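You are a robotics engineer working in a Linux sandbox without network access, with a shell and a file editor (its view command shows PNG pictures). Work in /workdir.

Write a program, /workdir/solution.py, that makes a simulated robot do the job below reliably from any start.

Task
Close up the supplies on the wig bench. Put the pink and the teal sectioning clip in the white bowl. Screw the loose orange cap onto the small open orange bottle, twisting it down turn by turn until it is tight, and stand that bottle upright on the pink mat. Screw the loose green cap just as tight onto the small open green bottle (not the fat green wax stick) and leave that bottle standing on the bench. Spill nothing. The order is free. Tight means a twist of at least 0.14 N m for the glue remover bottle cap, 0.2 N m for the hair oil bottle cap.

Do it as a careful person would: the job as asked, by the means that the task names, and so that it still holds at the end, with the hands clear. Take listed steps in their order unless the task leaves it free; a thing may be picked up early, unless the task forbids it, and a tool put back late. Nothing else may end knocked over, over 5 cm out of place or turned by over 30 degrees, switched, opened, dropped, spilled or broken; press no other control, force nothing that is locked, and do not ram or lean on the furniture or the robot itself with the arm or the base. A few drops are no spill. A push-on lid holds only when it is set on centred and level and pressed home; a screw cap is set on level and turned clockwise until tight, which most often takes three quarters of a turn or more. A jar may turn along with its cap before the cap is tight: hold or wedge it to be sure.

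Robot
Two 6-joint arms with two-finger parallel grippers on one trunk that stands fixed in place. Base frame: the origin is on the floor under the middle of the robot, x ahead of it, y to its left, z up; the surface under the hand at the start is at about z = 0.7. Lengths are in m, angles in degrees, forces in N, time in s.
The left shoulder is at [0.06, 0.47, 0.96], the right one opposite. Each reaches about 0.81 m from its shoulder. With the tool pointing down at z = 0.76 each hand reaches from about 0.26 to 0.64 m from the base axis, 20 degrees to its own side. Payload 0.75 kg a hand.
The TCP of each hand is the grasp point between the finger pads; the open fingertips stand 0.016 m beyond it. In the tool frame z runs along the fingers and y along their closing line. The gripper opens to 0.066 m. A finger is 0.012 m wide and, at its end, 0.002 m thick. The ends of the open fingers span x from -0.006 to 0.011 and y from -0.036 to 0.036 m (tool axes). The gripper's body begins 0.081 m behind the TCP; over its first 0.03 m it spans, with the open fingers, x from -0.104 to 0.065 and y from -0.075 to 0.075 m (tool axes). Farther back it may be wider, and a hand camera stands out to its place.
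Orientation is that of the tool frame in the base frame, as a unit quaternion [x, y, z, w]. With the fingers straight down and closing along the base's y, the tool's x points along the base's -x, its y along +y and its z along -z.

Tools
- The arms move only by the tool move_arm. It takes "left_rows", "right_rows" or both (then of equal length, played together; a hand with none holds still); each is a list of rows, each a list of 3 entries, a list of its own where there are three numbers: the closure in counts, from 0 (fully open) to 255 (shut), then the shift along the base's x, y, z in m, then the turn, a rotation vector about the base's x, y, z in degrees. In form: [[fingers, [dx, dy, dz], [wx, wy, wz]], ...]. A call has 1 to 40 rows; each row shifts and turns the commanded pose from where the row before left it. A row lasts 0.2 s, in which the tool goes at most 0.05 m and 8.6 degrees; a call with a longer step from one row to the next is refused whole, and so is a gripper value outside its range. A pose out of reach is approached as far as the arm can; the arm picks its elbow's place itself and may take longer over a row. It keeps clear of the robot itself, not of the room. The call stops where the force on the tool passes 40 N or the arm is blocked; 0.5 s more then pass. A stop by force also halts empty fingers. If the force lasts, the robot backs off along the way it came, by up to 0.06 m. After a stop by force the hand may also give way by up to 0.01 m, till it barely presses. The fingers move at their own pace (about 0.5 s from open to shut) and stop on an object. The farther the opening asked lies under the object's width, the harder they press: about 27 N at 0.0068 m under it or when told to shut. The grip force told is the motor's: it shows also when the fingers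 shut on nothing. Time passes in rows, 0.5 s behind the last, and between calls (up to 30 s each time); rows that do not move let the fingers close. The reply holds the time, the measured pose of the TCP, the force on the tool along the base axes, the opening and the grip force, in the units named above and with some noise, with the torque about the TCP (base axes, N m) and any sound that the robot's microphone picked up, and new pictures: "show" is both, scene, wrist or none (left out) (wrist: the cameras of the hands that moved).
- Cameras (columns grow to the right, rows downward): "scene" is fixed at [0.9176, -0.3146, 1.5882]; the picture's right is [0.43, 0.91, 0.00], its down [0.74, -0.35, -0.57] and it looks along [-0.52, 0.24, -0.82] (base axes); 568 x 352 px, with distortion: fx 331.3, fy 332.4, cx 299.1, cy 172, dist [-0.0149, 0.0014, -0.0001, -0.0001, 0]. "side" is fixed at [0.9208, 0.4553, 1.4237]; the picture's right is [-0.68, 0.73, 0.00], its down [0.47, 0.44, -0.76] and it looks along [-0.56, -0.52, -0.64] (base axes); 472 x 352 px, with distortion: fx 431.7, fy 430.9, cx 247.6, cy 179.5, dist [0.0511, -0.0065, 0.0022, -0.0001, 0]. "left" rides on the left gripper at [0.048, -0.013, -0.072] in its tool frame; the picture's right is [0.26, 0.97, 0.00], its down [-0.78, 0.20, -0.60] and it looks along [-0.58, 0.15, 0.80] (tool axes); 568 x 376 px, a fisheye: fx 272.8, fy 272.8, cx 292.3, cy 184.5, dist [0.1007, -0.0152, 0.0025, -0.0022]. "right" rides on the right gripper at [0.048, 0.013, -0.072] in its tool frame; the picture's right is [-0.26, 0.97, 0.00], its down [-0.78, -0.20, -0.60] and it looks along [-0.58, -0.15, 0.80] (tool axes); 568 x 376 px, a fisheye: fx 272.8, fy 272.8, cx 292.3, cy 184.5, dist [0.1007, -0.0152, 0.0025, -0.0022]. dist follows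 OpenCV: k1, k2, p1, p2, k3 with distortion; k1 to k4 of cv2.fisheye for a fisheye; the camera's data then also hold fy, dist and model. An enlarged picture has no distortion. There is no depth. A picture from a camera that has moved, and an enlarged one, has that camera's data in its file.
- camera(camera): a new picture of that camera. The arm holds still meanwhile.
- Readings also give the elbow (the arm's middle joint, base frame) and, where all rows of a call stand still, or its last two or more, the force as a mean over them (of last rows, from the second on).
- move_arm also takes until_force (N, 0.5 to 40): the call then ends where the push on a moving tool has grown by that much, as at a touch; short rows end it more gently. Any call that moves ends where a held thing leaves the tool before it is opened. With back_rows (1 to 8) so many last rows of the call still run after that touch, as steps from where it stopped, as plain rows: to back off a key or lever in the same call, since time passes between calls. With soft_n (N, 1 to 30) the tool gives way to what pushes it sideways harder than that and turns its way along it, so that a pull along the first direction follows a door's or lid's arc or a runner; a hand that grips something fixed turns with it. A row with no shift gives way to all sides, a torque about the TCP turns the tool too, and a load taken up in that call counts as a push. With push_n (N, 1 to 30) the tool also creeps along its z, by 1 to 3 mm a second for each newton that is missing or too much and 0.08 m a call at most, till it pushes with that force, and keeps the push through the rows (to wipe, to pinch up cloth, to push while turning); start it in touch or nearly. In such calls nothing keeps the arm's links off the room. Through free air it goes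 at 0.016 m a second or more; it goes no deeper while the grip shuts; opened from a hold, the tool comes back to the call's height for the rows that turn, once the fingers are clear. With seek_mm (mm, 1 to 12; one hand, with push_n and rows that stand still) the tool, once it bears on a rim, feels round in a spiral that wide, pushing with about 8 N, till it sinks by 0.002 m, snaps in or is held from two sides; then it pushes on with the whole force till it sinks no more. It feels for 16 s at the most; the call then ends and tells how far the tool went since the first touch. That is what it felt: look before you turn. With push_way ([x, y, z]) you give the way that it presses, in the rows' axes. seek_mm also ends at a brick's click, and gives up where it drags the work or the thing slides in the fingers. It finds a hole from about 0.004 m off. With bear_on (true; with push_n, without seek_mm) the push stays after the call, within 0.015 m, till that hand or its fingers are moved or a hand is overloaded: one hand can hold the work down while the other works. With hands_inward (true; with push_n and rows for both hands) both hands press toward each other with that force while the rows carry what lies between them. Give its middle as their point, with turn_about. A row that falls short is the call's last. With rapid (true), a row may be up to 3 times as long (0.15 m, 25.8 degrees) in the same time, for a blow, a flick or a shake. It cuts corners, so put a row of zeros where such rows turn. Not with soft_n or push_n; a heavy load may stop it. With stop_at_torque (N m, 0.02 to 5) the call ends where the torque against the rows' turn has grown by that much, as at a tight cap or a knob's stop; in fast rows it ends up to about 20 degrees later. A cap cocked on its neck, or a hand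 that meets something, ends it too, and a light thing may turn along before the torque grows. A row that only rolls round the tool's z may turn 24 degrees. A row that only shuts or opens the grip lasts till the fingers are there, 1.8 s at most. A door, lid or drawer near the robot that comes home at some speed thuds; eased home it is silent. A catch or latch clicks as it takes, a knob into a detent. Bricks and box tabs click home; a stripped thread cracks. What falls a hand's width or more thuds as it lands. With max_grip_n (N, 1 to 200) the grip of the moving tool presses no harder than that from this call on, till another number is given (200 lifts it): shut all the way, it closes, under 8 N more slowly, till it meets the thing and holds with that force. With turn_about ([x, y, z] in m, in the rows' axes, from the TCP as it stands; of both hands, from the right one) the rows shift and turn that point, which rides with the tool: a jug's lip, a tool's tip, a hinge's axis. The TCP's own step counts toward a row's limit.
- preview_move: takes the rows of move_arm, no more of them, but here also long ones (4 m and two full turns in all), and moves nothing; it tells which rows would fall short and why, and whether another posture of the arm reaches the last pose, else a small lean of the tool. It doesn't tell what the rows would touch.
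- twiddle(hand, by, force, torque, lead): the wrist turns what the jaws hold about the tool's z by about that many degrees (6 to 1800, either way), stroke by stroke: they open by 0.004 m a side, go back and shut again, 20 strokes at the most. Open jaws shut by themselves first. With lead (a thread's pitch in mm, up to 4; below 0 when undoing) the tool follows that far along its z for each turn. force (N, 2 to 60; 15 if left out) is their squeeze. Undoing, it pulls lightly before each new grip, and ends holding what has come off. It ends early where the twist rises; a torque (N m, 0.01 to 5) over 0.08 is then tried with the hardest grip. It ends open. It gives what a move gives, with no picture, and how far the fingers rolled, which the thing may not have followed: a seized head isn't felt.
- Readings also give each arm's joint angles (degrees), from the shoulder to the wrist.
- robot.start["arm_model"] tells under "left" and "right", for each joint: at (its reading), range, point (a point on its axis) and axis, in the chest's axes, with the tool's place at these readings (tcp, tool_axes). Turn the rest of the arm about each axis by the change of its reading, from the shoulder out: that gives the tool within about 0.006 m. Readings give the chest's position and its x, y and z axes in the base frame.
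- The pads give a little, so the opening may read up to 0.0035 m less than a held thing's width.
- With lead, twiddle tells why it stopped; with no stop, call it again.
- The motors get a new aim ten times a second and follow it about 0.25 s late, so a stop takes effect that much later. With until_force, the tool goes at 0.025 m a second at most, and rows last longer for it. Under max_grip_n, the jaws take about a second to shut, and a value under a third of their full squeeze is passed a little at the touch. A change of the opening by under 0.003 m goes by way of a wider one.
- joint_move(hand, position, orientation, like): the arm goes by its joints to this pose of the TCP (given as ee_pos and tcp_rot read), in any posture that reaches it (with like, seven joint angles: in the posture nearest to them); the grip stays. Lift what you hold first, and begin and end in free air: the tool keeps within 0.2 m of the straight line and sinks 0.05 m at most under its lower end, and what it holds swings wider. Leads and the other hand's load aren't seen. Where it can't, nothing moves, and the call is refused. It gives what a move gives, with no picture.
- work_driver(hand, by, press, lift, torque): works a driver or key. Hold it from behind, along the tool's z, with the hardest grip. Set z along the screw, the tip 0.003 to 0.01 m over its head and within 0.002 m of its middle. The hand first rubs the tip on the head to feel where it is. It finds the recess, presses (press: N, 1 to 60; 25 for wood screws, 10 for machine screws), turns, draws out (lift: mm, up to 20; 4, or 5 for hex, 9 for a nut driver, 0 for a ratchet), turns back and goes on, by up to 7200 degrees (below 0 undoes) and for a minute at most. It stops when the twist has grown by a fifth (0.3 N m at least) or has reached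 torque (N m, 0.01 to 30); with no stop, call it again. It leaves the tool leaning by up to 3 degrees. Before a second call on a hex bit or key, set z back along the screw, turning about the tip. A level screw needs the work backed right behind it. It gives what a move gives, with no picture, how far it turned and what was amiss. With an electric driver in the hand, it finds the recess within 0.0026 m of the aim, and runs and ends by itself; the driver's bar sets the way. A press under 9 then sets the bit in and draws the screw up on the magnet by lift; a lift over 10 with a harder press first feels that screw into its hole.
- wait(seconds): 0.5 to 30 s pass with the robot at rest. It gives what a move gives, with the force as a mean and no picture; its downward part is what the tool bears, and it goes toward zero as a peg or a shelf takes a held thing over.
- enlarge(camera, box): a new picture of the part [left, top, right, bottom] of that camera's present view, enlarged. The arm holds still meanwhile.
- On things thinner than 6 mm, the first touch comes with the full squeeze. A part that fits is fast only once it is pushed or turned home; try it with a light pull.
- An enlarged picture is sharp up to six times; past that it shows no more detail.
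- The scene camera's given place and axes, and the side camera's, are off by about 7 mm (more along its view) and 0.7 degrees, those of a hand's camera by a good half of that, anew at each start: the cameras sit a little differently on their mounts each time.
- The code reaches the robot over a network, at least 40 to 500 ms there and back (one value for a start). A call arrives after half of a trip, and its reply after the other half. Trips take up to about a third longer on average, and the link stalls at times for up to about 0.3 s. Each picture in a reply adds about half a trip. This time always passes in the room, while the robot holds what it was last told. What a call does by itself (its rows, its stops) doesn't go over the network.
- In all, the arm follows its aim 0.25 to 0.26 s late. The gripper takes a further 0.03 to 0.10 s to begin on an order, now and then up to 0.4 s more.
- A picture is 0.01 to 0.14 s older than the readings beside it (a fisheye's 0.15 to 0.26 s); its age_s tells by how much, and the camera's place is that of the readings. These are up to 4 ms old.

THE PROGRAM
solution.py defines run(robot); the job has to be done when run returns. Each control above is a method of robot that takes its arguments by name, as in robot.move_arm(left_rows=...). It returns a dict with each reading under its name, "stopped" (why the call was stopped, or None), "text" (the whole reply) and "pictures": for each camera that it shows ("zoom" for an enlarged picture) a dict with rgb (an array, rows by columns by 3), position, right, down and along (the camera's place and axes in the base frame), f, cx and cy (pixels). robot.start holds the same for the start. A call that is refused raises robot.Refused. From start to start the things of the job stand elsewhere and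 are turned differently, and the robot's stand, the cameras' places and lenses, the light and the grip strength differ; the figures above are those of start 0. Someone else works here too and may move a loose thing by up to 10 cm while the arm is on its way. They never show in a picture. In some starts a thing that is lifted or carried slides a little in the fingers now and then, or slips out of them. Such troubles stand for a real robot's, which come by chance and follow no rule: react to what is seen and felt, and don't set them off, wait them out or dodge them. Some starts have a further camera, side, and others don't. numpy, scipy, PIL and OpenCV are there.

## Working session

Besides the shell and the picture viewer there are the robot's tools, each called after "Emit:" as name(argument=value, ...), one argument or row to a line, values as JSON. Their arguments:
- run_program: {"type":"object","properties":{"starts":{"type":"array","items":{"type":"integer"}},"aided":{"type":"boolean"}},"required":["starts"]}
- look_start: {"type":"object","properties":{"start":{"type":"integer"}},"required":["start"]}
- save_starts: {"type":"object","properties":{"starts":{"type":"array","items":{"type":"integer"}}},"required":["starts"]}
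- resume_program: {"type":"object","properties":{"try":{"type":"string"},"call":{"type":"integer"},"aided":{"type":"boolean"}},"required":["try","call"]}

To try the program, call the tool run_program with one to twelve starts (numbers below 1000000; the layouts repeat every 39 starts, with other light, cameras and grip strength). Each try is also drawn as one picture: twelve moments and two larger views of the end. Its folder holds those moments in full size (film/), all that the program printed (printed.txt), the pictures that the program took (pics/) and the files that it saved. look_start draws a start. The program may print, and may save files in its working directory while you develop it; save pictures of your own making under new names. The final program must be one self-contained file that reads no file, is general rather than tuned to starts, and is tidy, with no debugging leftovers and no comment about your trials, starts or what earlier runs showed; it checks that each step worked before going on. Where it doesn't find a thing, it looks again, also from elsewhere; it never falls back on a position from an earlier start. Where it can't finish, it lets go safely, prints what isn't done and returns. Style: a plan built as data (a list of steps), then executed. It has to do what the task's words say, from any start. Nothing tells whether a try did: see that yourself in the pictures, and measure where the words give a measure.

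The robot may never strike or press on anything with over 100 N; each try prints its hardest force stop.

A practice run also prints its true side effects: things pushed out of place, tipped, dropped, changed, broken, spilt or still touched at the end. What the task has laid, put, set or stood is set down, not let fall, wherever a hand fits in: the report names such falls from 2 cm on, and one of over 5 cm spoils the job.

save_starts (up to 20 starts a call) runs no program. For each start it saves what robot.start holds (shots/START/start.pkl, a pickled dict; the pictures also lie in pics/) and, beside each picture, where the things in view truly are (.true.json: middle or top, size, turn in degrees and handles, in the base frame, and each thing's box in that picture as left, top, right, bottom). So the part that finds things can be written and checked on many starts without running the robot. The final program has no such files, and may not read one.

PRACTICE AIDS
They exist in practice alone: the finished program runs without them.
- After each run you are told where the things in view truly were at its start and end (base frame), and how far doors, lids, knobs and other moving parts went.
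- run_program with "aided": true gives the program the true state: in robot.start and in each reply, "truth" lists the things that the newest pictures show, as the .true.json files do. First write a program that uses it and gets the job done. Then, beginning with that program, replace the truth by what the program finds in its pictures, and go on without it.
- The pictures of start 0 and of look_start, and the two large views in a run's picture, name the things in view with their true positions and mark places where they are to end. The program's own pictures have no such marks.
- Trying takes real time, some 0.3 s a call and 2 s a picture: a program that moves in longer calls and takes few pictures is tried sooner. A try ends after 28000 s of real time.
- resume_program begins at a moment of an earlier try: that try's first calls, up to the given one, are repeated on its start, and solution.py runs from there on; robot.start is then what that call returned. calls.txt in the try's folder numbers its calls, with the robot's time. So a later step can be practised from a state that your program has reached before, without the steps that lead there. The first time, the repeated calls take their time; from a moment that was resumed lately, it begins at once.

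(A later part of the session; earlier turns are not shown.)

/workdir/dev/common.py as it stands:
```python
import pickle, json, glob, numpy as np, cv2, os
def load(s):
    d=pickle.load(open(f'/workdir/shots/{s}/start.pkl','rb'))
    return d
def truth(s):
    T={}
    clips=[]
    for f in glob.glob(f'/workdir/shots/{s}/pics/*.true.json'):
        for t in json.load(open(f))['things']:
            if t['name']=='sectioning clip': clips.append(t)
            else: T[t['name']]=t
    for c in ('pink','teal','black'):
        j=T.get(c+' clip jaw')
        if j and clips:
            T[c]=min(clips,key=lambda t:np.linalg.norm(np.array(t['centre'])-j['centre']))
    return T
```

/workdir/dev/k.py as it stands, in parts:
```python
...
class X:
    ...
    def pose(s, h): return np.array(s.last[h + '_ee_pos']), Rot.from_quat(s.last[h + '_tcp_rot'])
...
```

View /workdir/view/a.png

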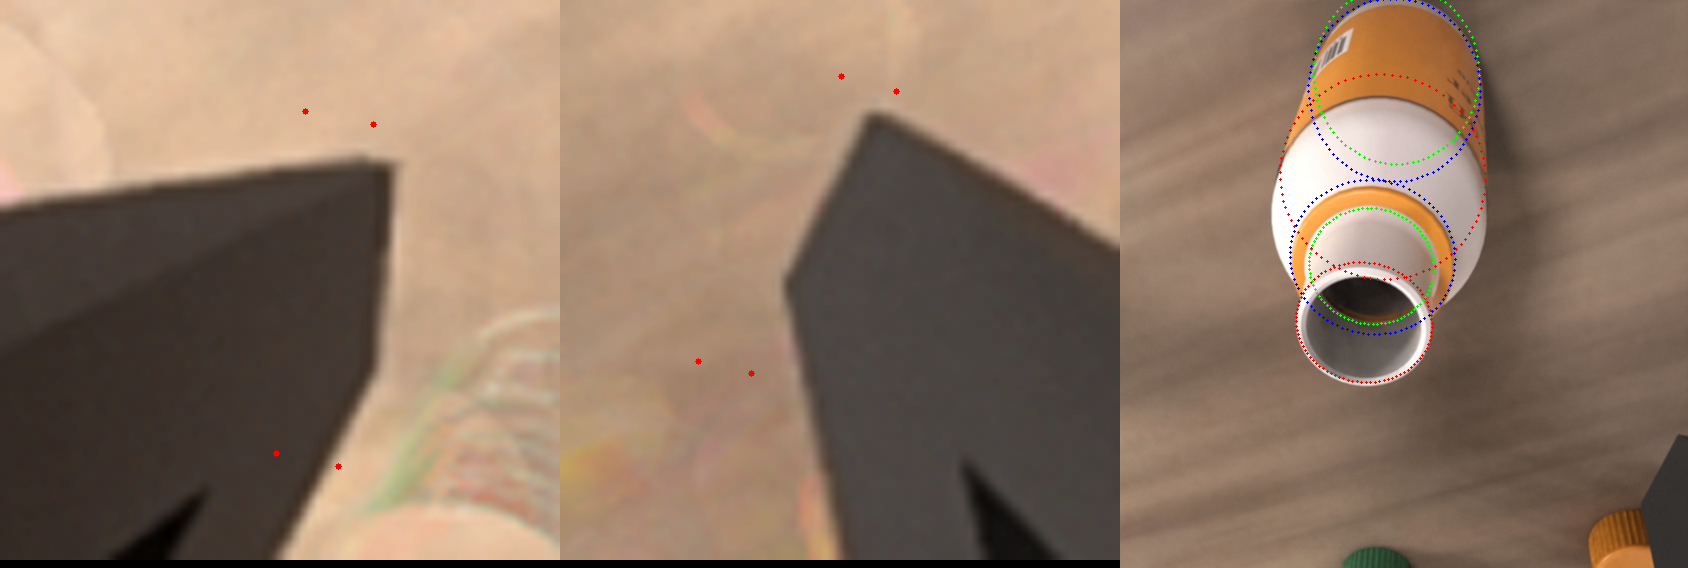

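```bash
cd /workdir; mkdir -p src; cat > src/10_base.py <<'E'
"""Close up the supplies on the wig bench.

The job is built as a list of steps (make_plan) and then executed (run). The scene camera gives a
map of the bench top. Every picture of a hand camera is matched against that map, which tells where
the hand truly is; things are found by colour and measured by their outlines.
"""
import copy
import itertools
from dataclasses import dataclass

import cv2
import numpy as np
from scipy.optimize import least_squares
from scipy.spatial.transform import Rotation

BENCH = 0.70
UP = np.array([0.0, 0.0, 1.0])

CAP_RADIUS, CAP_HEIGHT = 0.012, 0.016
BOTTLE_RADIUS, BOTTLE_HEIGHT = 0.017, 0.093
LABEL_BOTTOM, LABEL_TOP = 0.0085, 0.0555
COLLAR_RADIUS, COLLAR_HEIGHT = 0.0113, 0.0765
NECK_RADIUS, NECK_FOOT, MOUTH_RADIUS = 0.009, 0.078, 0.0079
BOWL_RADIUS, BOWL_HEIGHT = 0.065, 0.057
CLIP_LENGTH, CLIP_WIDTH, CLIP_HEIGHT = 0.11, 0.015, 0.014
MAT_LENGTH, MAT_WIDTH, MAT_HEIGHT = 0.32, 0.12, 0.003

FULL_OPENING = 0.066
FINGERTIP = 0.016


class Trouble(Exception):
    """A step did not work out; it may be tried again."""


# ---------------------------------------------------------------- geometry

def turn(vector):
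    """Rotation matrix of a rotation vector in degrees."""
    return Rotation.from_rotvec(vector, degrees=True).as_matrix()


def turn_of(matrix):
    return Rotation.from_matrix(matrix).as_rotvec(degrees=True)


def about_y(angle):
    c, s = np.cos(np.radians(angle)), np.sin(np.radians(angle))
    return np.array([[c, 0, s], [0, 1, 0], [-s, 0, c]])


def about_z(angle):
    c, s = np.cos(np.radians(angle)), np.sin(np.radians(angle))
    return np.array([[c, -s, 0], [s, c, 0], [0, 0, 1]])


def heading(angle):
    """Level unit vector(s) at an angle in degrees."""
    a = np.radians(angle)
    return np.stack([np.cos(a), np.sin(a), np.zeros_like(a)], -1)


def bearing(vector):
    return np.degrees(np.arctan2(vector[..., 1], vector[..., 0]))


def wrap(angle, period=360.0):
    return (angle + period / 2) % period - period / 2


def norm(vector):
    return np.linalg.norm(vector, axis=-1)


def unit(vector):
    return vector / (norm(vector)[..., None] + 1e-12)


def apart(a, b):
    """Distance seen from above."""
    return norm((a - b)[..., :2])


def over(point, height):
    """The point at that height over the bench."""
    return np.array([point[0], point[1], BENCH + height])


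def tilt_of(axis):
    return np.degrees(np.arccos(np.clip(axis[2], -1, 1)))


def lattice(*axes):
    return np.array(list(itertools.product(*axes)), float)


@dataclass
class Pose:
    p: np.ndarray
    R: np.ndarray

    def __matmul__(self, other):
        return Pose(self.p + self.R @ other.p, self.R @ other.R)

    def __call__(self, points):
        return self.p + np.asarray(points) @ self.R.T

    def inverse(self):
        return Pose(-self.R.T @ self.p, self.R.T)

    def shifted(self, shift):
        return Pose(self.p + shift, self.R)

    def turned(self, rotation, centre):
        return Pose(centre + rotation @ (self.p - centre), rotation @ self.R)

    def nudged(self, change):
        """Shifted by change[:3] (mm) and turned by change[3:] (degrees)."""
        return Pose(self.p + change[:3] / 1000, turn(change[3:]) @ self.R)


E
cat > src/20_view.py <<'E'
# ---------------------------------------------------------------- pictures

WOOD_CHROMA = np.array([0.13, -0.11], np.float32)
# Hue angle, its tolerance and the least saturation, in the plane of log(R/G) and log(B/G).
HUES = {"orange": (298, 18, 0.38), "green": (214, 18, 0.19), "teal": (178, 17, 0.16), "pink": (27, 22, 0.22)}


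def blur(image, sigma):
    return cv2.GaussianBlur(image, (0, 0), sigma)


def shrink(image, factor):
    return image if factor == 1 else cv2.resize(image, None, fx=1 / factor, fy=1 / factor, interpolation=cv2.INTER_AREA)


def erode(mask, size):
    return cv2.erode(mask.astype(np.uint8), np.ones((size, size), np.uint8)) > 0


def pick(image, pixels):
    """The image's values at fractional pixels; zero outside it."""
    flat = pixels.reshape(-1, 2).astype(np.float32)
    padded = np.resize(flat, (len(flat) // 512 + 1, 512, 2))
    values = cv2.remap(image, padded, None, cv2.INTER_LINEAR)
    return values.reshape((-1,) + image.shape[2:])[:len(flat)].reshape(pixels.shape[:-1] + image.shape[2:])


class View:
    """A picture with its camera. `free` is 1 where the robot does not hide the scene."""

    def __init__(self, picture):
        axes = np.array([picture["right"], picture["down"], picture["along"]], float).T
        self.pose = Pose(np.array(picture["position"], float), Rotation.from_matrix(axes).as_matrix())
        self.focal = np.array([picture["f"], picture.get("fy", picture["f"])])
        self.centre = np.array([picture["cx"], picture["cy"]])
        self.model, self.dist = picture.get("model"), picture.get("dist")
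        self.rgb = np.asarray(picture["rgb"])
        red, green, blue = cv2.split(np.log(blur(self.rgb.astype(np.float32), 0.6) + 20))
        self.tones = cv2.merge([(red + green + blue) / 3, red - green, blue - green])
        self.wood = np.array([5.0, *WOOD_CHROMA], np.float32)
        self.free = np.zeros(self.rgb.shape[:2], np.float32)
        self.free[2:-2, 2:-2] = 1
        if self.model == "fisheye":
            rows, columns = np.indices(self.free.shape)
            self.free[np.hypot(columns - self.centre[0], rows - self.centre[1]) > 1.15 * self.focal[0]] = 0

    def project(self, points):
        local = (points - self.pose.p) @ self.pose.R
        k = self.dist
        if self.model == "fisheye":
            radius = np.hypot(local[..., 0], local[..., 1]) + 1e-12
            angle = np.minimum(np.arctan2(radius, local[..., 2]), 1.5)
            flat = local[..., :2] * (angle * np.polyval([*k[::-1], 1], angle ** 2) / radius)[..., None]
        else:
            flat = np.clip(local[..., :2] / np.maximum(local[..., 2:], 1e-3), -20, 20)
            if k is not None:
                x, y = flat[..., 0], flat[..., 1]
                square = np.minimum(x * x + y * y, 2)
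                gain = np.polyval([k[4], k[1], k[0], 1], square)
                flat = np.stack([x * gain + 2 * k[2] * x * y + k[3] * (square + 2 * x * x),
                                 y * gain + 2 * k[3] * x * y + k[2] * (square + 2 * y * y)], -1)
        return flat * self.focal + self.centre

    def scale(self, point):
        """Pixels per metre at that point."""
        return self.focal[0] / norm(point - self.pose.p)

    def sees(self, points):
        return pick(self.free, self.project(points)) > 0.99

    def hide(self, points):
        """Marks the convex body with these corners as hiding the scene."""
        cv2.fillConvexPoly(self.free, cv2.convexHull(self.project(points).astype(np.int32)), 0)

    def strength(self, colour):
        """How much of that colour each pixel has."""
        light = self.tones[..., 0] - self.wood[0]
        if colour in ("light", "dark"):
            return light if colour == "light" else -light
        chroma = self.tones[..., 1:] - self.wood[1:] + WOOD_CHROMA
        along, across = (chroma @ heading(HUES[colour][0] + a)[:2].astype(np.float32) for a in (0, 90))
        return np.maximum(along - 0.5 * np.abs(across), 0)

    def mask(self, colour):
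        """1 where a pixel has that colour, else 0."""
        light = self.tones[..., 0] - self.wood[0]
        chroma = self.tones[..., 1:] - self.wood[1:] + WOOD_CHROMA
        if colour == "white":
            found = (norm(chroma) < 0.1) & (light > -0.15)
        elif colour == "wood":
            found = (norm(chroma - WOOD_CHROMA) < 0.085) & (light > -0.5)
        else:
            hue, tolerance, saturation = HUES[colour]
            found = (np.abs(wrap(bearing(chroma) - hue)) < tolerance) & (norm(chroma) > saturation)
        return found.astype(np.float32)


# ---------------------------------------------------------------- outlines
# An outline is a list of (points, tangents, outward directions, colour inside), in the thing's frame.

def arc(radius, height, angles, colour, outward=None):
    radial = heading(angles)
    out = radial if outward is None else np.broadcast_to(outward, radial.shape)
    return radius * radial + height * UP, heading(angles + 90), out, colour


def segment(start, end, outward, colour, count=10):
    points = np.linspace(start, end, count)
    return points, np.broadcast_to(unit(points[-1] - points[0]), points.shape), \
        np.broadcast_to(outward, points.shape), colour


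def flanks(radius, bottom, top, eye, colour):
    """The two sides of an upright cylinder as the eye sees them."""
    half = np.degrees(np.arccos(min(radius / norm(eye[:2]), 1)))
    sides = heading(bearing(eye) + np.array([-half, half]))
    return [segment(radius * side + bottom * UP, radius * side + top * UP, side, colour) for side in sides]


def cap_outline(colour, eye):
    near = bearing(eye) + np.linspace(-75, 75, 21)
    return [arc(CAP_RADIUS, 0, near + (0 if eye[2] > 0 else 180), colour, -UP),
            arc(CAP_RADIUS - 0.0003, CAP_HEIGHT - 0.0002, near + (180 if eye[2] > CAP_HEIGHT else 0), colour, UP),
            *flanks(CAP_RADIUS, 0.001, CAP_HEIGHT - 0.001, eye, colour)]


def body_outline(colour, eye):
    near = bearing(eye) + np.linspace(-60, 60, 17)
    return [arc(BOTTLE_RADIUS, LABEL_BOTTOM, near, colour, -UP), arc(BOTTLE_RADIUS, LABEL_TOP, near, colour, UP),
            *flanks(BOTTLE_RADIUS, LABEL_BOTTOM + 0.003, LABEL_TOP - 0.008, eye, colour)]


def bottle_outline(colour, eye):
    near, around = bearing(eye) + np.linspace(-70, 70, 17), np.arange(0.0, 360, 12)
    return body_outline(colour, eye) + [
        arc(COLLAR_RADIUS, COLLAR_HEIGHT, near, colour, -UP), arc(NECK_RADIUS, NECK_FOOT, near, colour, UP),
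        arc(MOUTH_RADIUS, BOTTLE_HEIGHT, around, "light", -heading(around))]


FINGER_EDGES = [((0.0092, 0.0030, 0.0135), (0.0120, 0.0105, -0.0040), (1, 0, 0)),
                ((0.0070, 0.0, 0.016), (0.0, 0.0, 0.016), (0, -1, 0)),
                ((-0.0023, 0.0, 0.0135), (-0.0075, 0.0, -0.0100), (0, -1, 0))]


def finger_outline(colour, eye):
    """The ends of the fully open fingers."""
    inner = np.array([0, FULL_OPENING / 2, 0])
    return [segment((start + inner) * side, (end + inner) * side, outward * side, colour)
            for start, end, outward in np.array(FINGER_EDGES) for side in ([1, 1, 1], [1, -1, 1])]


def find_edges(view, outline, pose, reach, channels):
    """For each visible outline point: the point, the edge's pixel near it, its normal and its contrast."""
    found = []
    for points, tangents, outward, colour in outline:
        if colour not in channels:
            channels[colour] = blur(view.strength(colour), 0.8)
        pixels = view.project(pose(points))
        normals = unit(view.project(pose(points + 1e-4 * tangents)) - pixels)[:, ::-1] * [1, -1]
        normals *= np.sign(((view.project(pose(points + 1e-4 * outward)) - pixels) * normals).sum(1))[:, None]
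        span = max(reach * view.scale(pose.p), 2.5)
        steps = np.arange(-span, span + 0.1, 0.25)
        line = pixels[:, None] + steps[:, None] * normals[:, None]
        inside, outside = (pick(channels[colour], line + side * normals[:, None]) for side in (-1.5, 1.5))
        fall = inside - outside
        best = (fall * (1 - 0.4 * (steps / span) ** 2)).argmax(1)
        index = np.arange(len(points))
        seen = pick(view.free, pixels) > 0.99
        found.append([part[seen] for part in (points, line[index, best], normals, fall[index, best])])
    return [np.concatenate(part) for part in zip(*found)]


def fit_outline(view, outline, colour, pose, leeway, reach=0.005):
    """Moves the pose, within its leeway (mm and degrees), till the outline lies on the picture's edges.

    Returns the pose and the share of the outline that was found there.
    """
    change, channels, support = np.zeros(6), {}, 0.0
    leeway = np.maximum(leeway, 1e-3)
    slack = max(0.0003 * view.scale(pose.p), 0.6)
    for share in (1, 0.6, 0.35, 0.2, 0.2):
        now = pose.nudged(change)
        points, edges, normals, contrast = find_edges(
            view, outline(colour, now.inverse()(view.pose.p)), now, reach * share, channels)
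        weight = np.clip((contrast - 0.02) / 0.06, 0, 1)
        if weight.sum() < 8:
            return pose, 0.0

        def misses(x):
            return ((view.project(pose.nudged(x * leeway)(points)) - edges) * normals).sum(1) / slack

        x = change / leeway
        for softness in (6, 3, 1.5) if share > 0.5 else (2, 1):
            trust = np.sqrt(weight / (1 + (misses(x) / softness / max(1, 4 * share)) ** 2))
            x = least_squares(lambda y: np.r_[trust * misses(y), y], x, method="lm", max_nfev=30).x
        change = x * leeway
        support = np.mean(weight * (np.abs(misses(x)) < 2))
    return pose.nudged(change), support


E
cat > dev/build.py <<'E'
import glob,sys
open('/workdir/dev/sol.py','w').write(''.join(open(f).read() for f in sorted(glob.glob('/workdir/src/*.py'))))
E
cat > dev/dbg.py <<'E'
import sys; sys.path.insert(0,'/workdir/dev')
import build, pickle
import sol
from sol import *
from common import load, truth
np.set_printoptions(precision=2,suppress=True,linewidth=170)
def readpose(d,h): return Pose(np.array(d[h+'_ee_pos']),Rotation.from_quat(d[h+'_tcp_rot']).as_matrix())
def draw(v,outline,colour,pose,im=None,col=(0,0,255)):
    im=v.rgb.copy() if im is None else im
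    for pts,*_ in outline(colour,pose.inverse()(v.pose.p)):
        for u in v.project(pose(pts)): cv2.circle(im,tuple(np.round(u).astype(int)),1,col,-1)
    return im
def sheet(ims,n=3,name='a',size=None):
    if size: ims=[cv2.resize(i,None,fx=size/max(i.shape[:2]),fy=size/max(i.shape[:2]),interpolation=cv2.INTER_AREA) for i in ims]
    H=max(i.shape[0] for i in ims);W=max(i.shape[1] for i in ims)
    ims=[np.pad(i,((0,H-i.shape[0]),(0,W-i.shape[1]),(0,0))) for i in ims]
    while len(ims)%n: ims.append(ims[0]*0)
    cv2.imwrite(f'/workdir/view/{name}.png',np.vstack([np.hstack(ims[i:i+n]) for i in range(0,len(ims),n)])[:,:,::-1])
E
python3 - <<'E'
import sys; sys.path.insert(0,'dev')
from dbg import *
I=Pose(np.zeros(3),np.eye(3)); V=[]
for s in range(40):
    d=load(s)
    for h in ('left','right'):
        v=View(d['pictures'][h]); v.pose=readpose(d,h).inverse()@v.pose; v.h=h; V.append(v)
print('given sd',np.std([v.pose.p for v in V[::2]],0)*1e3)
for it in range(4):
    F=[fit_outline(v,finger_outline,'dark',I,[3,3,3,.01,.01,.01]) for v in V]
    P=np.array([f[0].p for f in F])*1e3; S=np.array([f[1] for f in F]); print('mean',np.median(P[::2],0),np.median(P[1::2],0),'sd',P.std(0),'support',np.percentile(S,[0,10,50]))
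    obs=[find_edges(v,finger_outline('dark',None),f[0],0.0015,{}) for v,f in zip(V,F)]
    E0=np.array(sol.FINGER_EDGES); m=np.median(P,0)*[1,0,1]/1e3
    def model(x):
        E=E0.copy(); E[0,:2,0]+=x[:2]; E[0,:2,1]+=x[2:4]; E[1,:2,2]+=x[4]; E[1,:2,1]+=x[5]; E[2,:2,0]+=x[6:8]; E[2,:2,1]+=x[8:10]; return E
    def res(x):
        sol.FINGER_EDGES=model(x/1e3); pts=np.concatenate([o[0] for o in finger_outline('dark',None)])
        return np.concatenate([((v.project(f[0].shifted(-m)(pts))-o[1])*o[2]).sum(1)*(o[3]>.15) for v,f,o in zip(V,F,obs)]+[x])
    r=least_squares(res,np.zeros(10),loss='cauchy',f_scale=.5); sol.FINGER_EDGES=model(r.x/1e3); print(np.median(np.abs(r.fun)))
print((sol.FINGER_EDGES[:,:2]*1e3).reshape(3,6))
G=np.array([v.pose.p for v in V])*1e3
print('true cam',np.median((G-P)[::2],0),np.median((G-P)[1::2],0),1.48*np.median(np.abs((G-P)[::2]-np.median((G-P)[::2],0)),0))
print((G-P)[:16:2].T)
E
```

```text
given sd [0.86 0.75 0.38]
mean [ 0.25 -0.25  1.19] [ 0.73 -0.03  0.27] sd [3.22 2.49 5.27] support [0.52 0.8  0.93]
0.2325766577017922
mean [-0.25 -0.28  0.25] [ 0.18  0.02 -0.85] sd [3.19 2.43 5.14] support [0.46 0.85 0.98]
0.23529526890456562
mean [-0.37 -0.37  0.66] [ 0.09  0.05 -0.1 ] sd [3.13 2.48 4.83] support [0.38 0.85 0.98]
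0.21719298814369686
mean [-0.36 -0.28  0.34] [ 0.11  0.07 -0.44] sd [3.18 2.48 5.15] support [0.41 0.84 0.98]
0.22864396301818224
[[  9.45   3.06  13.5   13.2    9.88  -4.  ]
 [  7.    -0.48  15.83   0.    -0.48  15.83]
 [ -1.3   -0.24  13.5   -9.74   2.07 -10.  ]]
true cam [ 48.61 -12.46 -72.55] [ 48.18  13.22 -71.6 ] [3.37 1.9  3.63]
[[ 45.98  46.46  46.27  46.23  50.31  45.29  51.13  50.69]
 [-13.66  -9.22 -13.01  -8.02 -15.34 -11.51 -13.79 -11.27]
 [-69.75 -72.97 -66.9  -69.89 -72.43 -67.83 -93.01 -72.89]]
```

```bash
cd /workdir; python3 - <<'E'
import re
s=open('src/20_view.py').read()
a=s.index('FINGER_EDGES ='); b=s.index('def finger_outline')
s=s[:a]+'''FINGER_EDGES = [((0.0094, 0.0031, 0.0135), (0.0131, 0.0099, -0.0040), (1, 0, 0)),
                ((0.0070, -0.0005, 0.0158), (0.0, -0.0005, 0.0158), (0, -1, 0)),
                ((-0.0014, -0.0002, 0.0135), (-0.0098, 0.0021, -0.0100), (0, -1, 0))]


'''+s[b:]
s=s.replace('''def fit_outline(''','''def search_outline(view, outline, colour, pose, shifts):
    """The pose, among those so shifted, whose outline has the most contrast."""
    contrast = np.zeros(len(shifts))
    for points, _, outward, inside in outline(colour, pose.inverse()(view.pose.p)):
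        channel = blur(view.strength(inside), max(0.0005 * view.scale(pose.p), 0.8))
        inner, outer = (view.project(pose(points + side * outward) + shifts[:, None]) for side in (-0.0012, 0.0012))
        contrast += (np.clip(pick(channel, inner) - pick(channel, outer), -0.3, 0.3) * pick(view.free, outer)).sum(1)
    return pose.shifted(shifts[contrast.argmax()])


def fit_outline(''')
open('src/20_view.py','w').write(s)
E
cat > src/30_bench.py <<'E'
# ---------------------------------------------------------------- the bench map

CELL = 0.0015
LEVELS = (8, 4, 2, 1)
TALLEST = 0.13


def texture(tones, valid):
    """Band-passed tones of even contrast."""
    weight = valid.astype(np.float32)[..., None]
    fine, coarse = (blur(tones * weight, s) / (blur(weight, s)[..., None] + 1e-4) for s in (1.2, 3.6))
    band = (fine - coarse) * weight
    power = blur((band * band).sum(2), 3.6) / (blur(weight, 3.6) + 1e-4)
    return band / np.sqrt(power + 1.5e-5)[..., None]


class Bench:
    """The bench top as seen from above: its texture, and how high things may stand on it."""

    def __init__(self):
        x, y = np.meshgrid(0.11 + CELL * np.arange(544), -0.84 + CELL * np.arange(1120), indexing="ij")
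        points = np.dstack([x, y, np.full_like(x, BENCH)]).astype(np.float32)
        self.points = {level: shrink(points, level) for level in LEVELS}
        self.total = {level: np.zeros_like(self.points[level]) for level in LEVELS}
        self.weight = {level: np.zeros_like(self.points[level][..., :1]) for level in LEVELS}
        self.ground = self.points[4]
        self.heights = np.full(self.ground.shape[:2], TALLEST, np.float32)

    def flatten(self, view, level, window):
        """The view's tones on a window of the map, and where they are valid."""
        finer = max(level // 2, 1)
        points = self.points[finer][tuple(slice(a // finer, b // finer) for a, b in window)]
        pixels = view.project(points).astype(np.float32)
        steep = apart(points, view.pose.p) < 3 * (view.pose.p[2] - BENCH)
        tones, free = (cv2.remap(image, pixels, None, cv2.INTER_LINEAR) for image in (view.tones, view.free))
        return shrink(tones, level // finer), shrink(free * steep, level // finer) > 0.99

    def window(self, view):
        """The rows and columns of the map that the view shows, or None."""
        whole = [(0, size) for size in self.points[1].shape[:2]]
        cells = np.argwhere(self.flatten(view, 8, whole)[1]) * 8
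        if len(cells) < 30:
            return None
        return [(max(low - 16, 0), min(high + 24, size)) for low, high, (_, size) in zip(cells.min(0), cells.max(0), whole)]

    def wood_tone(self, view, middle):
        points = self.ground[(apart(self.ground, middle) < 0.3) & view.sees(self.ground)]
        tones = pick(view.tones, view.project(points))
        tones = tones[tones[:, 0] > 4.4]
        return np.median(tones, 0) if len(tones) > 100 else view.wood

    def add(self, view):
        """Takes the view's texture into the map; bare wood counts most."""
        window = self.window(view)
        for level in LEVELS if window else ():
            tones, valid = self.flatten(view, level, window)
            wooden = (norm(tones[..., 1:] - view.wood[1:]) < 0.06) & (np.abs(tones[..., 0] - view.wood[0]) < 0.3)
            weight = (valid * (0.2 + blur(wooden.astype(np.float32), 3) ** 2))[..., None]
            part = tuple(slice(a // level, b // level) for a, b in window)
            self.total[level][part] += weight * texture(tones, valid)
            self.weight[level][part] += weight

    def register(self, view, leeway=(20, 20, 20, 4, 4, 4)):
        """Corrects the view's pose by matching it to the map. Returns the share of it that matches."""
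        window, start, match = self.window(view), view.pose, 0.0
        prior = np.diag(1 / np.square(leeway))
        for level, rounds in zip(LEVELS, (7, 4, 4, 3) if window else ()):
            part = tuple(slice(a // level, b // level) for a, b in window)
            known = self.weight[level][part][..., 0] > 0
            mapped = self.total[level][part] / (self.weight[level][part] + 1e-6)
            mapped /= np.sqrt(blur((mapped ** 2).sum(2), 4) + 0.05)[..., None]
            for _ in range(rounds):
                tones, valid = self.flatten(view, level, window)
                valid &= known
                shown = texture(tones, valid)
                both, first, second = (blur(a.sum(2) * valid, 4) for a in (mapped * shown, mapped ** 2, shown ** 2))
                alike = np.clip(both / np.sqrt(first * second + 1e-4) + (0.5 if level == 8 else 0), 0, 1)
                weight = (alike if level == 8 else alike ** 2 / (1.1 - alike)) * erode(valid, 5) / 60
                used = weight > 3e-4
                rays = (self.points[level][part][used] - view.pose.p)[:, None]
                dx, dy = (slope[used] for slope in np.gradient((mapped + shown) / 2, CELL * level, axis=(0, 1)))
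                shift = np.stack([dx, dy, -(dx * rays[..., 0] + dy * rays[..., 1]) / rays[..., 2]], -1)
                jacobian = np.concatenate([shift / 1000, np.radians(np.cross(rays, shift))], -1).reshape(-1, 6)
                weighted = jacobian.T * np.repeat(weight[used], 3)
                so_far = np.r_[1000 * (view.pose.p - start.p), turn_of(view.pose.R @ start.R.T)]
                view.pose = view.pose.nudged(np.linalg.solve(
                    weighted @ jacobian + prior, weighted @ (shown - mapped)[used].ravel() - prior @ so_far))
                match = np.sum(valid & (alike > 0.6)) / max(valid.sum(), 1)
        return match

    def carve(self, view):
        """Whatever the view looks through, to bare wood or the mat, is free room."""
        flat = cv2.morphologyEx(view.mask("pink"), cv2.MORPH_OPEN, np.ones((15, 15), np.uint8))
        clear = erode((view.mask("wood") + flat) * view.free, 3).astype(np.float32)
        for height in np.arange(0, TALLEST, 0.01):
            unsure = self.heights > height
            through = pick(clear, view.project(self.ground[unsure] + (height + 0.003) * UP)) > 0.99
            self.heights[unsure] = np.where(through, height, self.heights[unsure])

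    def cells(self, points):
        """Where points lie on `ground`, as pixels."""
        return ((points - self.ground[0, 0])[..., 1::-1]) / (4 * CELL)


# ---------------------------------------------------------------- finding things

def ring(radius, heights, angles):
    return np.array([radius * heading(float(angle)) + height * UP for angle in angles for height in heights])


def probes(kind, colour):
    """Groups of (points, colour, wanted) that tell a thing. Round things have their x toward the camera."""
    if kind == "cap":
        return [(np.r_[ring(0.006, [CAP_HEIGHT], range(0, 360, 60)), ring(0.009, [0.009], (-40, 0, 40))], colour, True),
                (np.r_[ring(0.019, [0], range(-90, 91, 45)), ring(0.019, [CAP_HEIGHT], range(90, 271, 45))], colour, False),
                (np.r_[ring(0.028, [0], range(-90, 91, 30)), ring(0.028, [CAP_HEIGHT], range(90, 271, 30))], "wood", True)]
    if kind == "bottle":
        return [(ring(BOTTLE_RADIUS - 0.001, (0.018, 0.028, 0.038, 0.047), (-40, 0, 40)), colour, True),
                (np.r_[ring(BOTTLE_RADIUS - 0.001, [0.065], (-40, 0, 40)), ring(NECK_RADIUS, [0.087], [0])], "white", True),
                (np.r_[ring(0.025, (0.015, 0.04), (-90, 90)), ring(0.023, [0], (-45, 0, 45))], colour, False)]
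    if kind == "bowl":
        return [(np.r_[ring(0.056, [BOWL_HEIGHT], range(0, 360, 20)), ring(0.03, [0.04], range(0, 360, 60))], colour, True),
                (ring(0.075, [BOWL_HEIGHT], range(80, 281, 20)), colour, False),
                (ring(0.085, [0], range(-60, 61, 20)), "wood", True)]
    along = np.linspace(-0.048, 0.048, 13)
    return [(lattice(along, [0], [0.009]), colour, True),
            (lattice(along[::2], (-0.022, 0.022), [0.008]), colour, False),
            (lattice((-0.085, -0.072, 0.072, 0.085), [0], [0.008]), colour, False)]


@dataclass
class Thing:
    kind: str
    colour: str
    at: np.ndarray = None
    yaw: float = 0.0

    def __str__(self):
        return f"{self.colour} {self.kind}"

    def scores(self, views, spots):
        """How well the thing would fit the views at each spot and turn: (spots, yaws, scores)."""
        masks = [{colour: view.mask(colour) for colour in {self.colour, "white", "wood"}} for view in views]
        middle = spots + {"bottle": 0.02, "bowl": 0.05}.get(self.kind, 0.009) * UP
        hints = sum(pick(mask[self.colour] * view.free, view.project(middle)) for view, mask in zip(views, masks))
        spots = spots[hints > 0.3 * np.maximum(sum(view.sees(middle) for view in views), 1)]
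        yaws = np.arange(0.0, 180, 5) if self.kind == "clip" else np.zeros(1)
        spots, yaws = np.repeat(spots, len(yaws), 0), np.tile(yaws, len(spots))
        scores = np.ones(len(spots))
        for local, colour, wanted in probes(self.kind, self.colour):
            hits, seen = 0.0, 0.0
            for view, mask in zip(views, masks):
                angles = (yaws if self.kind == "clip" else bearing(view.pose.p - spots))[:, None]
                pixels = view.project(spots[:, None] + local[:, :1] * heading(angles)
                                      + local[:, 1:2] * heading(angles + 90) + local[:, 2:] * UP)
                free, coloured = pick(view.free, pixels), pick(mask[colour], pixels)
                hits, seen = hits + free * (coloured if wanted else 1 - coloured), seen + free
            scores *= ((hits + 0.05) / (seen + 0.1)).mean(1) ** (0.5 if colour == "wood" else 1)
        return spots, yaws, scores

    def search(self, views, spots, least=0.4):
        """Takes the spot that fits best. Returns its score, or 0 if none fits."""
        spots, yaws, scores = self.scores(views, spots)
        if not len(scores) or scores.max() < least:
            return 0.0
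        best = scores.argmax()
        close = (scores > 0.93 * scores[best]) & (apart(spots, spots[best]) < 0.02)
        self.at = over(spots[close].mean(0), 0)
        self.yaw = yaws[best] + wrap(yaws[close] - yaws[best], 180).mean()
        return scores[best]


E
cat > dev/t_find.py <<'E'
from dbg import *
import time
NAMES={('bowl','white'):'tint bowl',('clip','pink'):'pink',('clip','teal'):'teal',('bottle','orange'):'glue remover bottle',('bottle','green'):'hair oil bottle',('cap','orange'):'glue remover bottle cap',('cap','green'):'hair oil bottle cap'}
def fingers(v,P,w):
    for s in (-1,1):
        pts=np.array([[-.004,0,.018],[.011,0,.018],[-.004,.004,.018],[.011,.004,.018],[-.03,0,-.06],[.024,0,-.06],[-.03,.04,-.06],[.024,.04,-.06],[.02,.024,-.03]]); pts[:,1]=s*(pts[:,1]+w/2-0.001)
        t=np.linspace(0,1,6)[:,None,None,None]; v.hide(P((pts[:,None]*t+pts[None]*(1-t)).reshape(-1,3)))
for s in map(int,sys.argv[1:]):
    d=load(s);T=truth(s);B=Bench();t0=time.time()
    m=T['heat mat']; M=Pose(np.array(m['top']),about_z(m['yaw']-82))
    T.setdefault('glue remover bottle cap',{'centre':M([-.04,.3,0])});T.setdefault('hair oil bottle cap',{'centre':M([-.05,.22,0])})
    mid=(np.array(d['left_ee_pos'])+d['right_ee_pos'])/2+[.15,0,0]; V=[];o='%2d '%s
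    for c in ('scene','side','left','right'):
        v=View(d['pictures'][c])
        if c in('left','right'): fingers(v,readpose(d,c),.066)
        v.wood=B.wood_tone(v,mid)
        if c!='scene': o+='%.2f '%B.register(v,*([(12,12,12,1,1,1)] if c=='side' else []))
        B.add(v);V.append(v)
    t1=time.time(); P=B.points[2].reshape(-1,3); P=P[apart(P,mid)<.6]
    for VV in (V,V[:1]):
      for k,n in NAMES.items():
        th=Thing(*k); sp,y,sc=th.scores(VV,P); near=apart(sp,np.array(T[n]['centre']))<.04; far=apart(sp,np.array(T[n]['centre']))>.07
        a,b=sc[near].max(initial=0),sc[far].max(initial=0); o+=' %2d/%2d%s'%(a*99,b*99,'!' if b>a*.8 or a<.4 else ' ')
      o+=' |'
    print(o,'%.0f %.0f'%(t1-t0,time.time()-t1),flush=True)
E
cd dev; python3 build.py; (python3 t_find.py $(seq 0 19) > /tmp/a.txt & sleep 1; python3 t_find.py $(seq 20 38) > /tmp/b.txt; wait); cat /tmp/a.txt /tmp/b.txt
```

```text
 0 0.49 0.52 0.59  92/33  92/76! 95/ 0  41/ 3  52/22  90/67  91/78! | 88/43  85/80! 86/ 0  76/ 4  81/22  86/76! 88/78! | 9 13
 1 0.50 0.60 0.56  90/35  95/77! 94/ 0  89/ 2  89/43  86/62  93/56  | 88/36  86/85! 86/ 0  86/ 3  86/57  78/57  88/49  | 9 12
 2 0.52 0.40 0.49  91/38  94/84! 94/ 0  65/15  56/39  92/65  95/67  | 84/39  86/86! 86/ 0  86/14  86/57  87/69  88/62  | 7 12
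 3 0.54 0.59 0.60  90/38  93/69  93/ 0  69/ 7  53/62! 89/64  91/65  | 88/49  86/78! 86/ 0  86/ 7  75/62! 82/66! 88/62  | 7 14
 4 0.36 0.37 0.54  95/37  94/74  94/50  55/ 1  53/43! 84/65  93/76! | 88/39  86/80! 86/47  79/ 3  77/43  79/70! 87/80! | 7 13
 5 0.50 0.50 0.55  93/31  86/80! 93/ 0  64/ 9  49/55! 91/55  94/63  | 88/36  75/80! 86/ 0  86/ 3  80/55  83/64  88/67  | 7 14
 6 0.45 0.36 0.51  94/42  94/78! 94/44  78/ 8  68/66! 89/66  86/68  | 88/51  86/81! 86/ 0  86/ 9  72/66! 85/65  88/59  | 7 11
 7 0.36 0.51 0.34  90/45  94/82! 88/ 0  86/11  66/46  88/55  95/58  | 88/39  86/86! 86/ 0  86/ 9  79/86! 78/57  88/59  | 6 11
 8 0.38 0.36 0.56  95/43  90/90! 94/48  74/14  64/29  87/59  93/61  | 88/51  86/57  86/45  61/ 3  44/ 2  88/63  84/78! | 7 13
 9 0.48 0.56 0.59  91/54  78/80! 95/59  35/11! 84/38  85/52  93/58  | 83/60  78/84! 86/54  65/27  73/62! 77/63! 88/48  | 8 13
10 0.43 0.50 0.48  92/33  80/88! 82/ 0  61/ 5  55/62! 88/63  92/55  | 81/58  86/54  62/ 0  10/ 2! 14/ 2! 88/80! 87/58  | 7 14
11 0.34 0.50 0.55  89/35  93/81! 93/46  82/ 6  70/40  64/68! 94/64  | 79/20  86/84! 86/ 0  86/ 2  78/ 1  43/72! 88/83! | 7 10
12 0.42 0.55 0.47  87/31  89/89! 82/ 0  59/10  45/43! 91/55  92/69  | 81/44  78/86! 86/ 0  86/10  86/43  87/56  88/72! | 7 13
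13 0.49 0.52 0.54  93/42  95/70  94/ 0  83/ 5  83/58  89/63  95/78! | 88/41  86/80! 86/ 0  86/ 5  86/58  86/63  88/65  | 7 12
14 0.32 0.38 0.57  94/32  89/80! 92/36  92/ 8  94/34  82/58  58/43  | 86/47  86/86! 86/ 0  86/10  85/38  85/60  85/56  | 7 12
15 0.55 0.63 0.52  93/43  93/87! 88/43  63/16  63/27  86/66  94/64  | 88/49  86/54  66/ 0   9/ 4! 29/ 2! 84/85! 87/54  | 8 13
16 0.39 0.41 0.50  94/32  95/86! 92/56  72/22  80/17  90/63  94/58  | 88/32  86/54  86/54  51/ 3  45/ 2  88/69  88/74! | 6 11
17 0.50 0.54 0.53  94/37  91/85! 91/ 0  80/13  82/40  85/62  93/71  | 88/41  80/86! 86/ 0  85/ 2  77/44  81/68! 88/71! | 8 12
18 0.45 0.45 0.51  75/32  95/87! 90/43  62/22  35/73! 78/65! 89/59  | 85/43  86/86! 86/ 0  79/22  86/66  77/56  85/68! | 7 12
19 0.56 0.52 0.49  94/40  95/80! 93/50  88/ 2  82/10  87/62  94/77! | 88/40  86/80! 86/48  86/ 3  83/12  82/66! 88/74! | 7 11
20 0.44 0.54 0.52  87/58  95/76  70/ 0  74/ 2  48/34  87/65  92/69  | 88/46  86/81! 86/41  86/ 3  71/34  81/65  88/69  | 8 13
21 0.46 0.41 0.51  94/52  88/75! 80/34  45/16  38/68! 68/48  91/51  | 88/54  67/80! 86/47  86/ 9  86/64  84/67! 88/53  | 8 14
22 0.42 0.50 0.49  94/39  95/89! 93/43  72/17  68/19  90/69  91/67  | 88/39  86/56  86/52  45/ 2  46/ 2  87/64  86/80! | 7 11
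23 0.58 0.63 0.60  94/43  92/78! 94/39  85/ 7  77/56  58/50! 93/66  | 88/51  86/86! 86/ 0  81/16  83/23  82/52  87/79! | 8 13
24 0.37 0.32 0.49  92/32  94/85! 92/ 0  76/19  71/14  88/60  95/60  | 87/49  86/86! 86/ 0  86/ 3  86/14  83/56  88/63  | 7 11
25 0.56 0.58 0.54  94/35  93/79! 94/46  80/ 3  78/31  86/59  93/72  | 88/38  86/86! 86/ 0  82/ 5  81/24  87/71! 88/79! | 8 13
26 0.41 0.59 0.58  92/41  95/82! 88/ 0  86/ 6  77/19  91/59  90/67  | 88/47  86/83! 86/ 0  78/ 3  83/12  86/68  88/77! | 7 11
27 0.39 0.36 0.34  88/43  93/76! 85/44  68/15  59/50! 90/57  88/69  | 71/49  85/83! 86/44  18/ 2! 33/ 2! 86/63  83/83! | 6 10
28 0.57 0.55 0.58  93/51  95/76! 85/ 0  86/ 6  89/44  59/58! 93/69  | 88/52  86/80! 86/ 0  79/11  86/62  84/68! 88/56  | 8 12
29 0.52 0.57 0.52  93/36  95/74  94/41  64/ 7  59/57! 90/59  91/67  | 88/35  86/80! 86/43  86/ 3  86/57  83/69! 88/61  | 7 12
30 0.35 0.47 0.48  92/52  95/86! 95/ 0  69/ 9  57/40  87/64  92/76! | 88/37  86/86! 86/ 0  86/ 3  86/61  81/64  88/76! | 8 12
31 0.32 0.48 0.52  94/39  95/93! 93/ 0  83/11  78/61  87/66  93/62  | 88/39  86/86! 86/ 0  70/20  59/17  87/60  88/62  | 7 13
32 0.44 0.50 0.33  90/42  94/84! 94/ 0  92/ 1  75/10  89/63  94/64  | 88/54  86/80! 86/ 0  85/ 3  86/ 4  82/66  88/77! | 7 11
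33 0.59 0.64 0.57  94/40  93/89! 92/39  76/13  77/57  88/52  94/65  | 88/38  86/86! 86/46  74/11  86/63  81/61  88/57  | 8 12
34 0.45 0.48 0.55  95/37  94/89! 94/45  73/ 4  64/43  82/70! 93/73  | 88/49  86/62  86/44  48/ 4  53/ 2  85/73! 88/86! | 8 12
35 0.45 0.47 0.50  93/35  94/88! 93/ 0  76/ 6  81/30  88/61  91/71  | 88/38  86/86! 86/ 0  55/ 3  65/11  87/84! 88/73! | 6 13
36 0.60 0.48 0.40  85/38  92/89! 53/ 0  53/ 3  41/ 9  84/68! 89/72! | 88/53  86/52  44/ 0  14/ 6! 19/ 2! 88/81! 88/87! | 7 13
37 0.41 0.55 0.59  77/41  95/80! 79/ 0  86/11  89/69  78/62  91/64  | 88/49  86/80! 86/ 0  86/11  86/69! 85/68! 88/58  | 7 11
38 0.40 0.58 0.63  86/29  93/80! 93/44  76/10  79/25  77/48  93/73  | 88/33  86/86! 86/ 0  57/ 2  72/15  82/60  88/69  | 7 13
```

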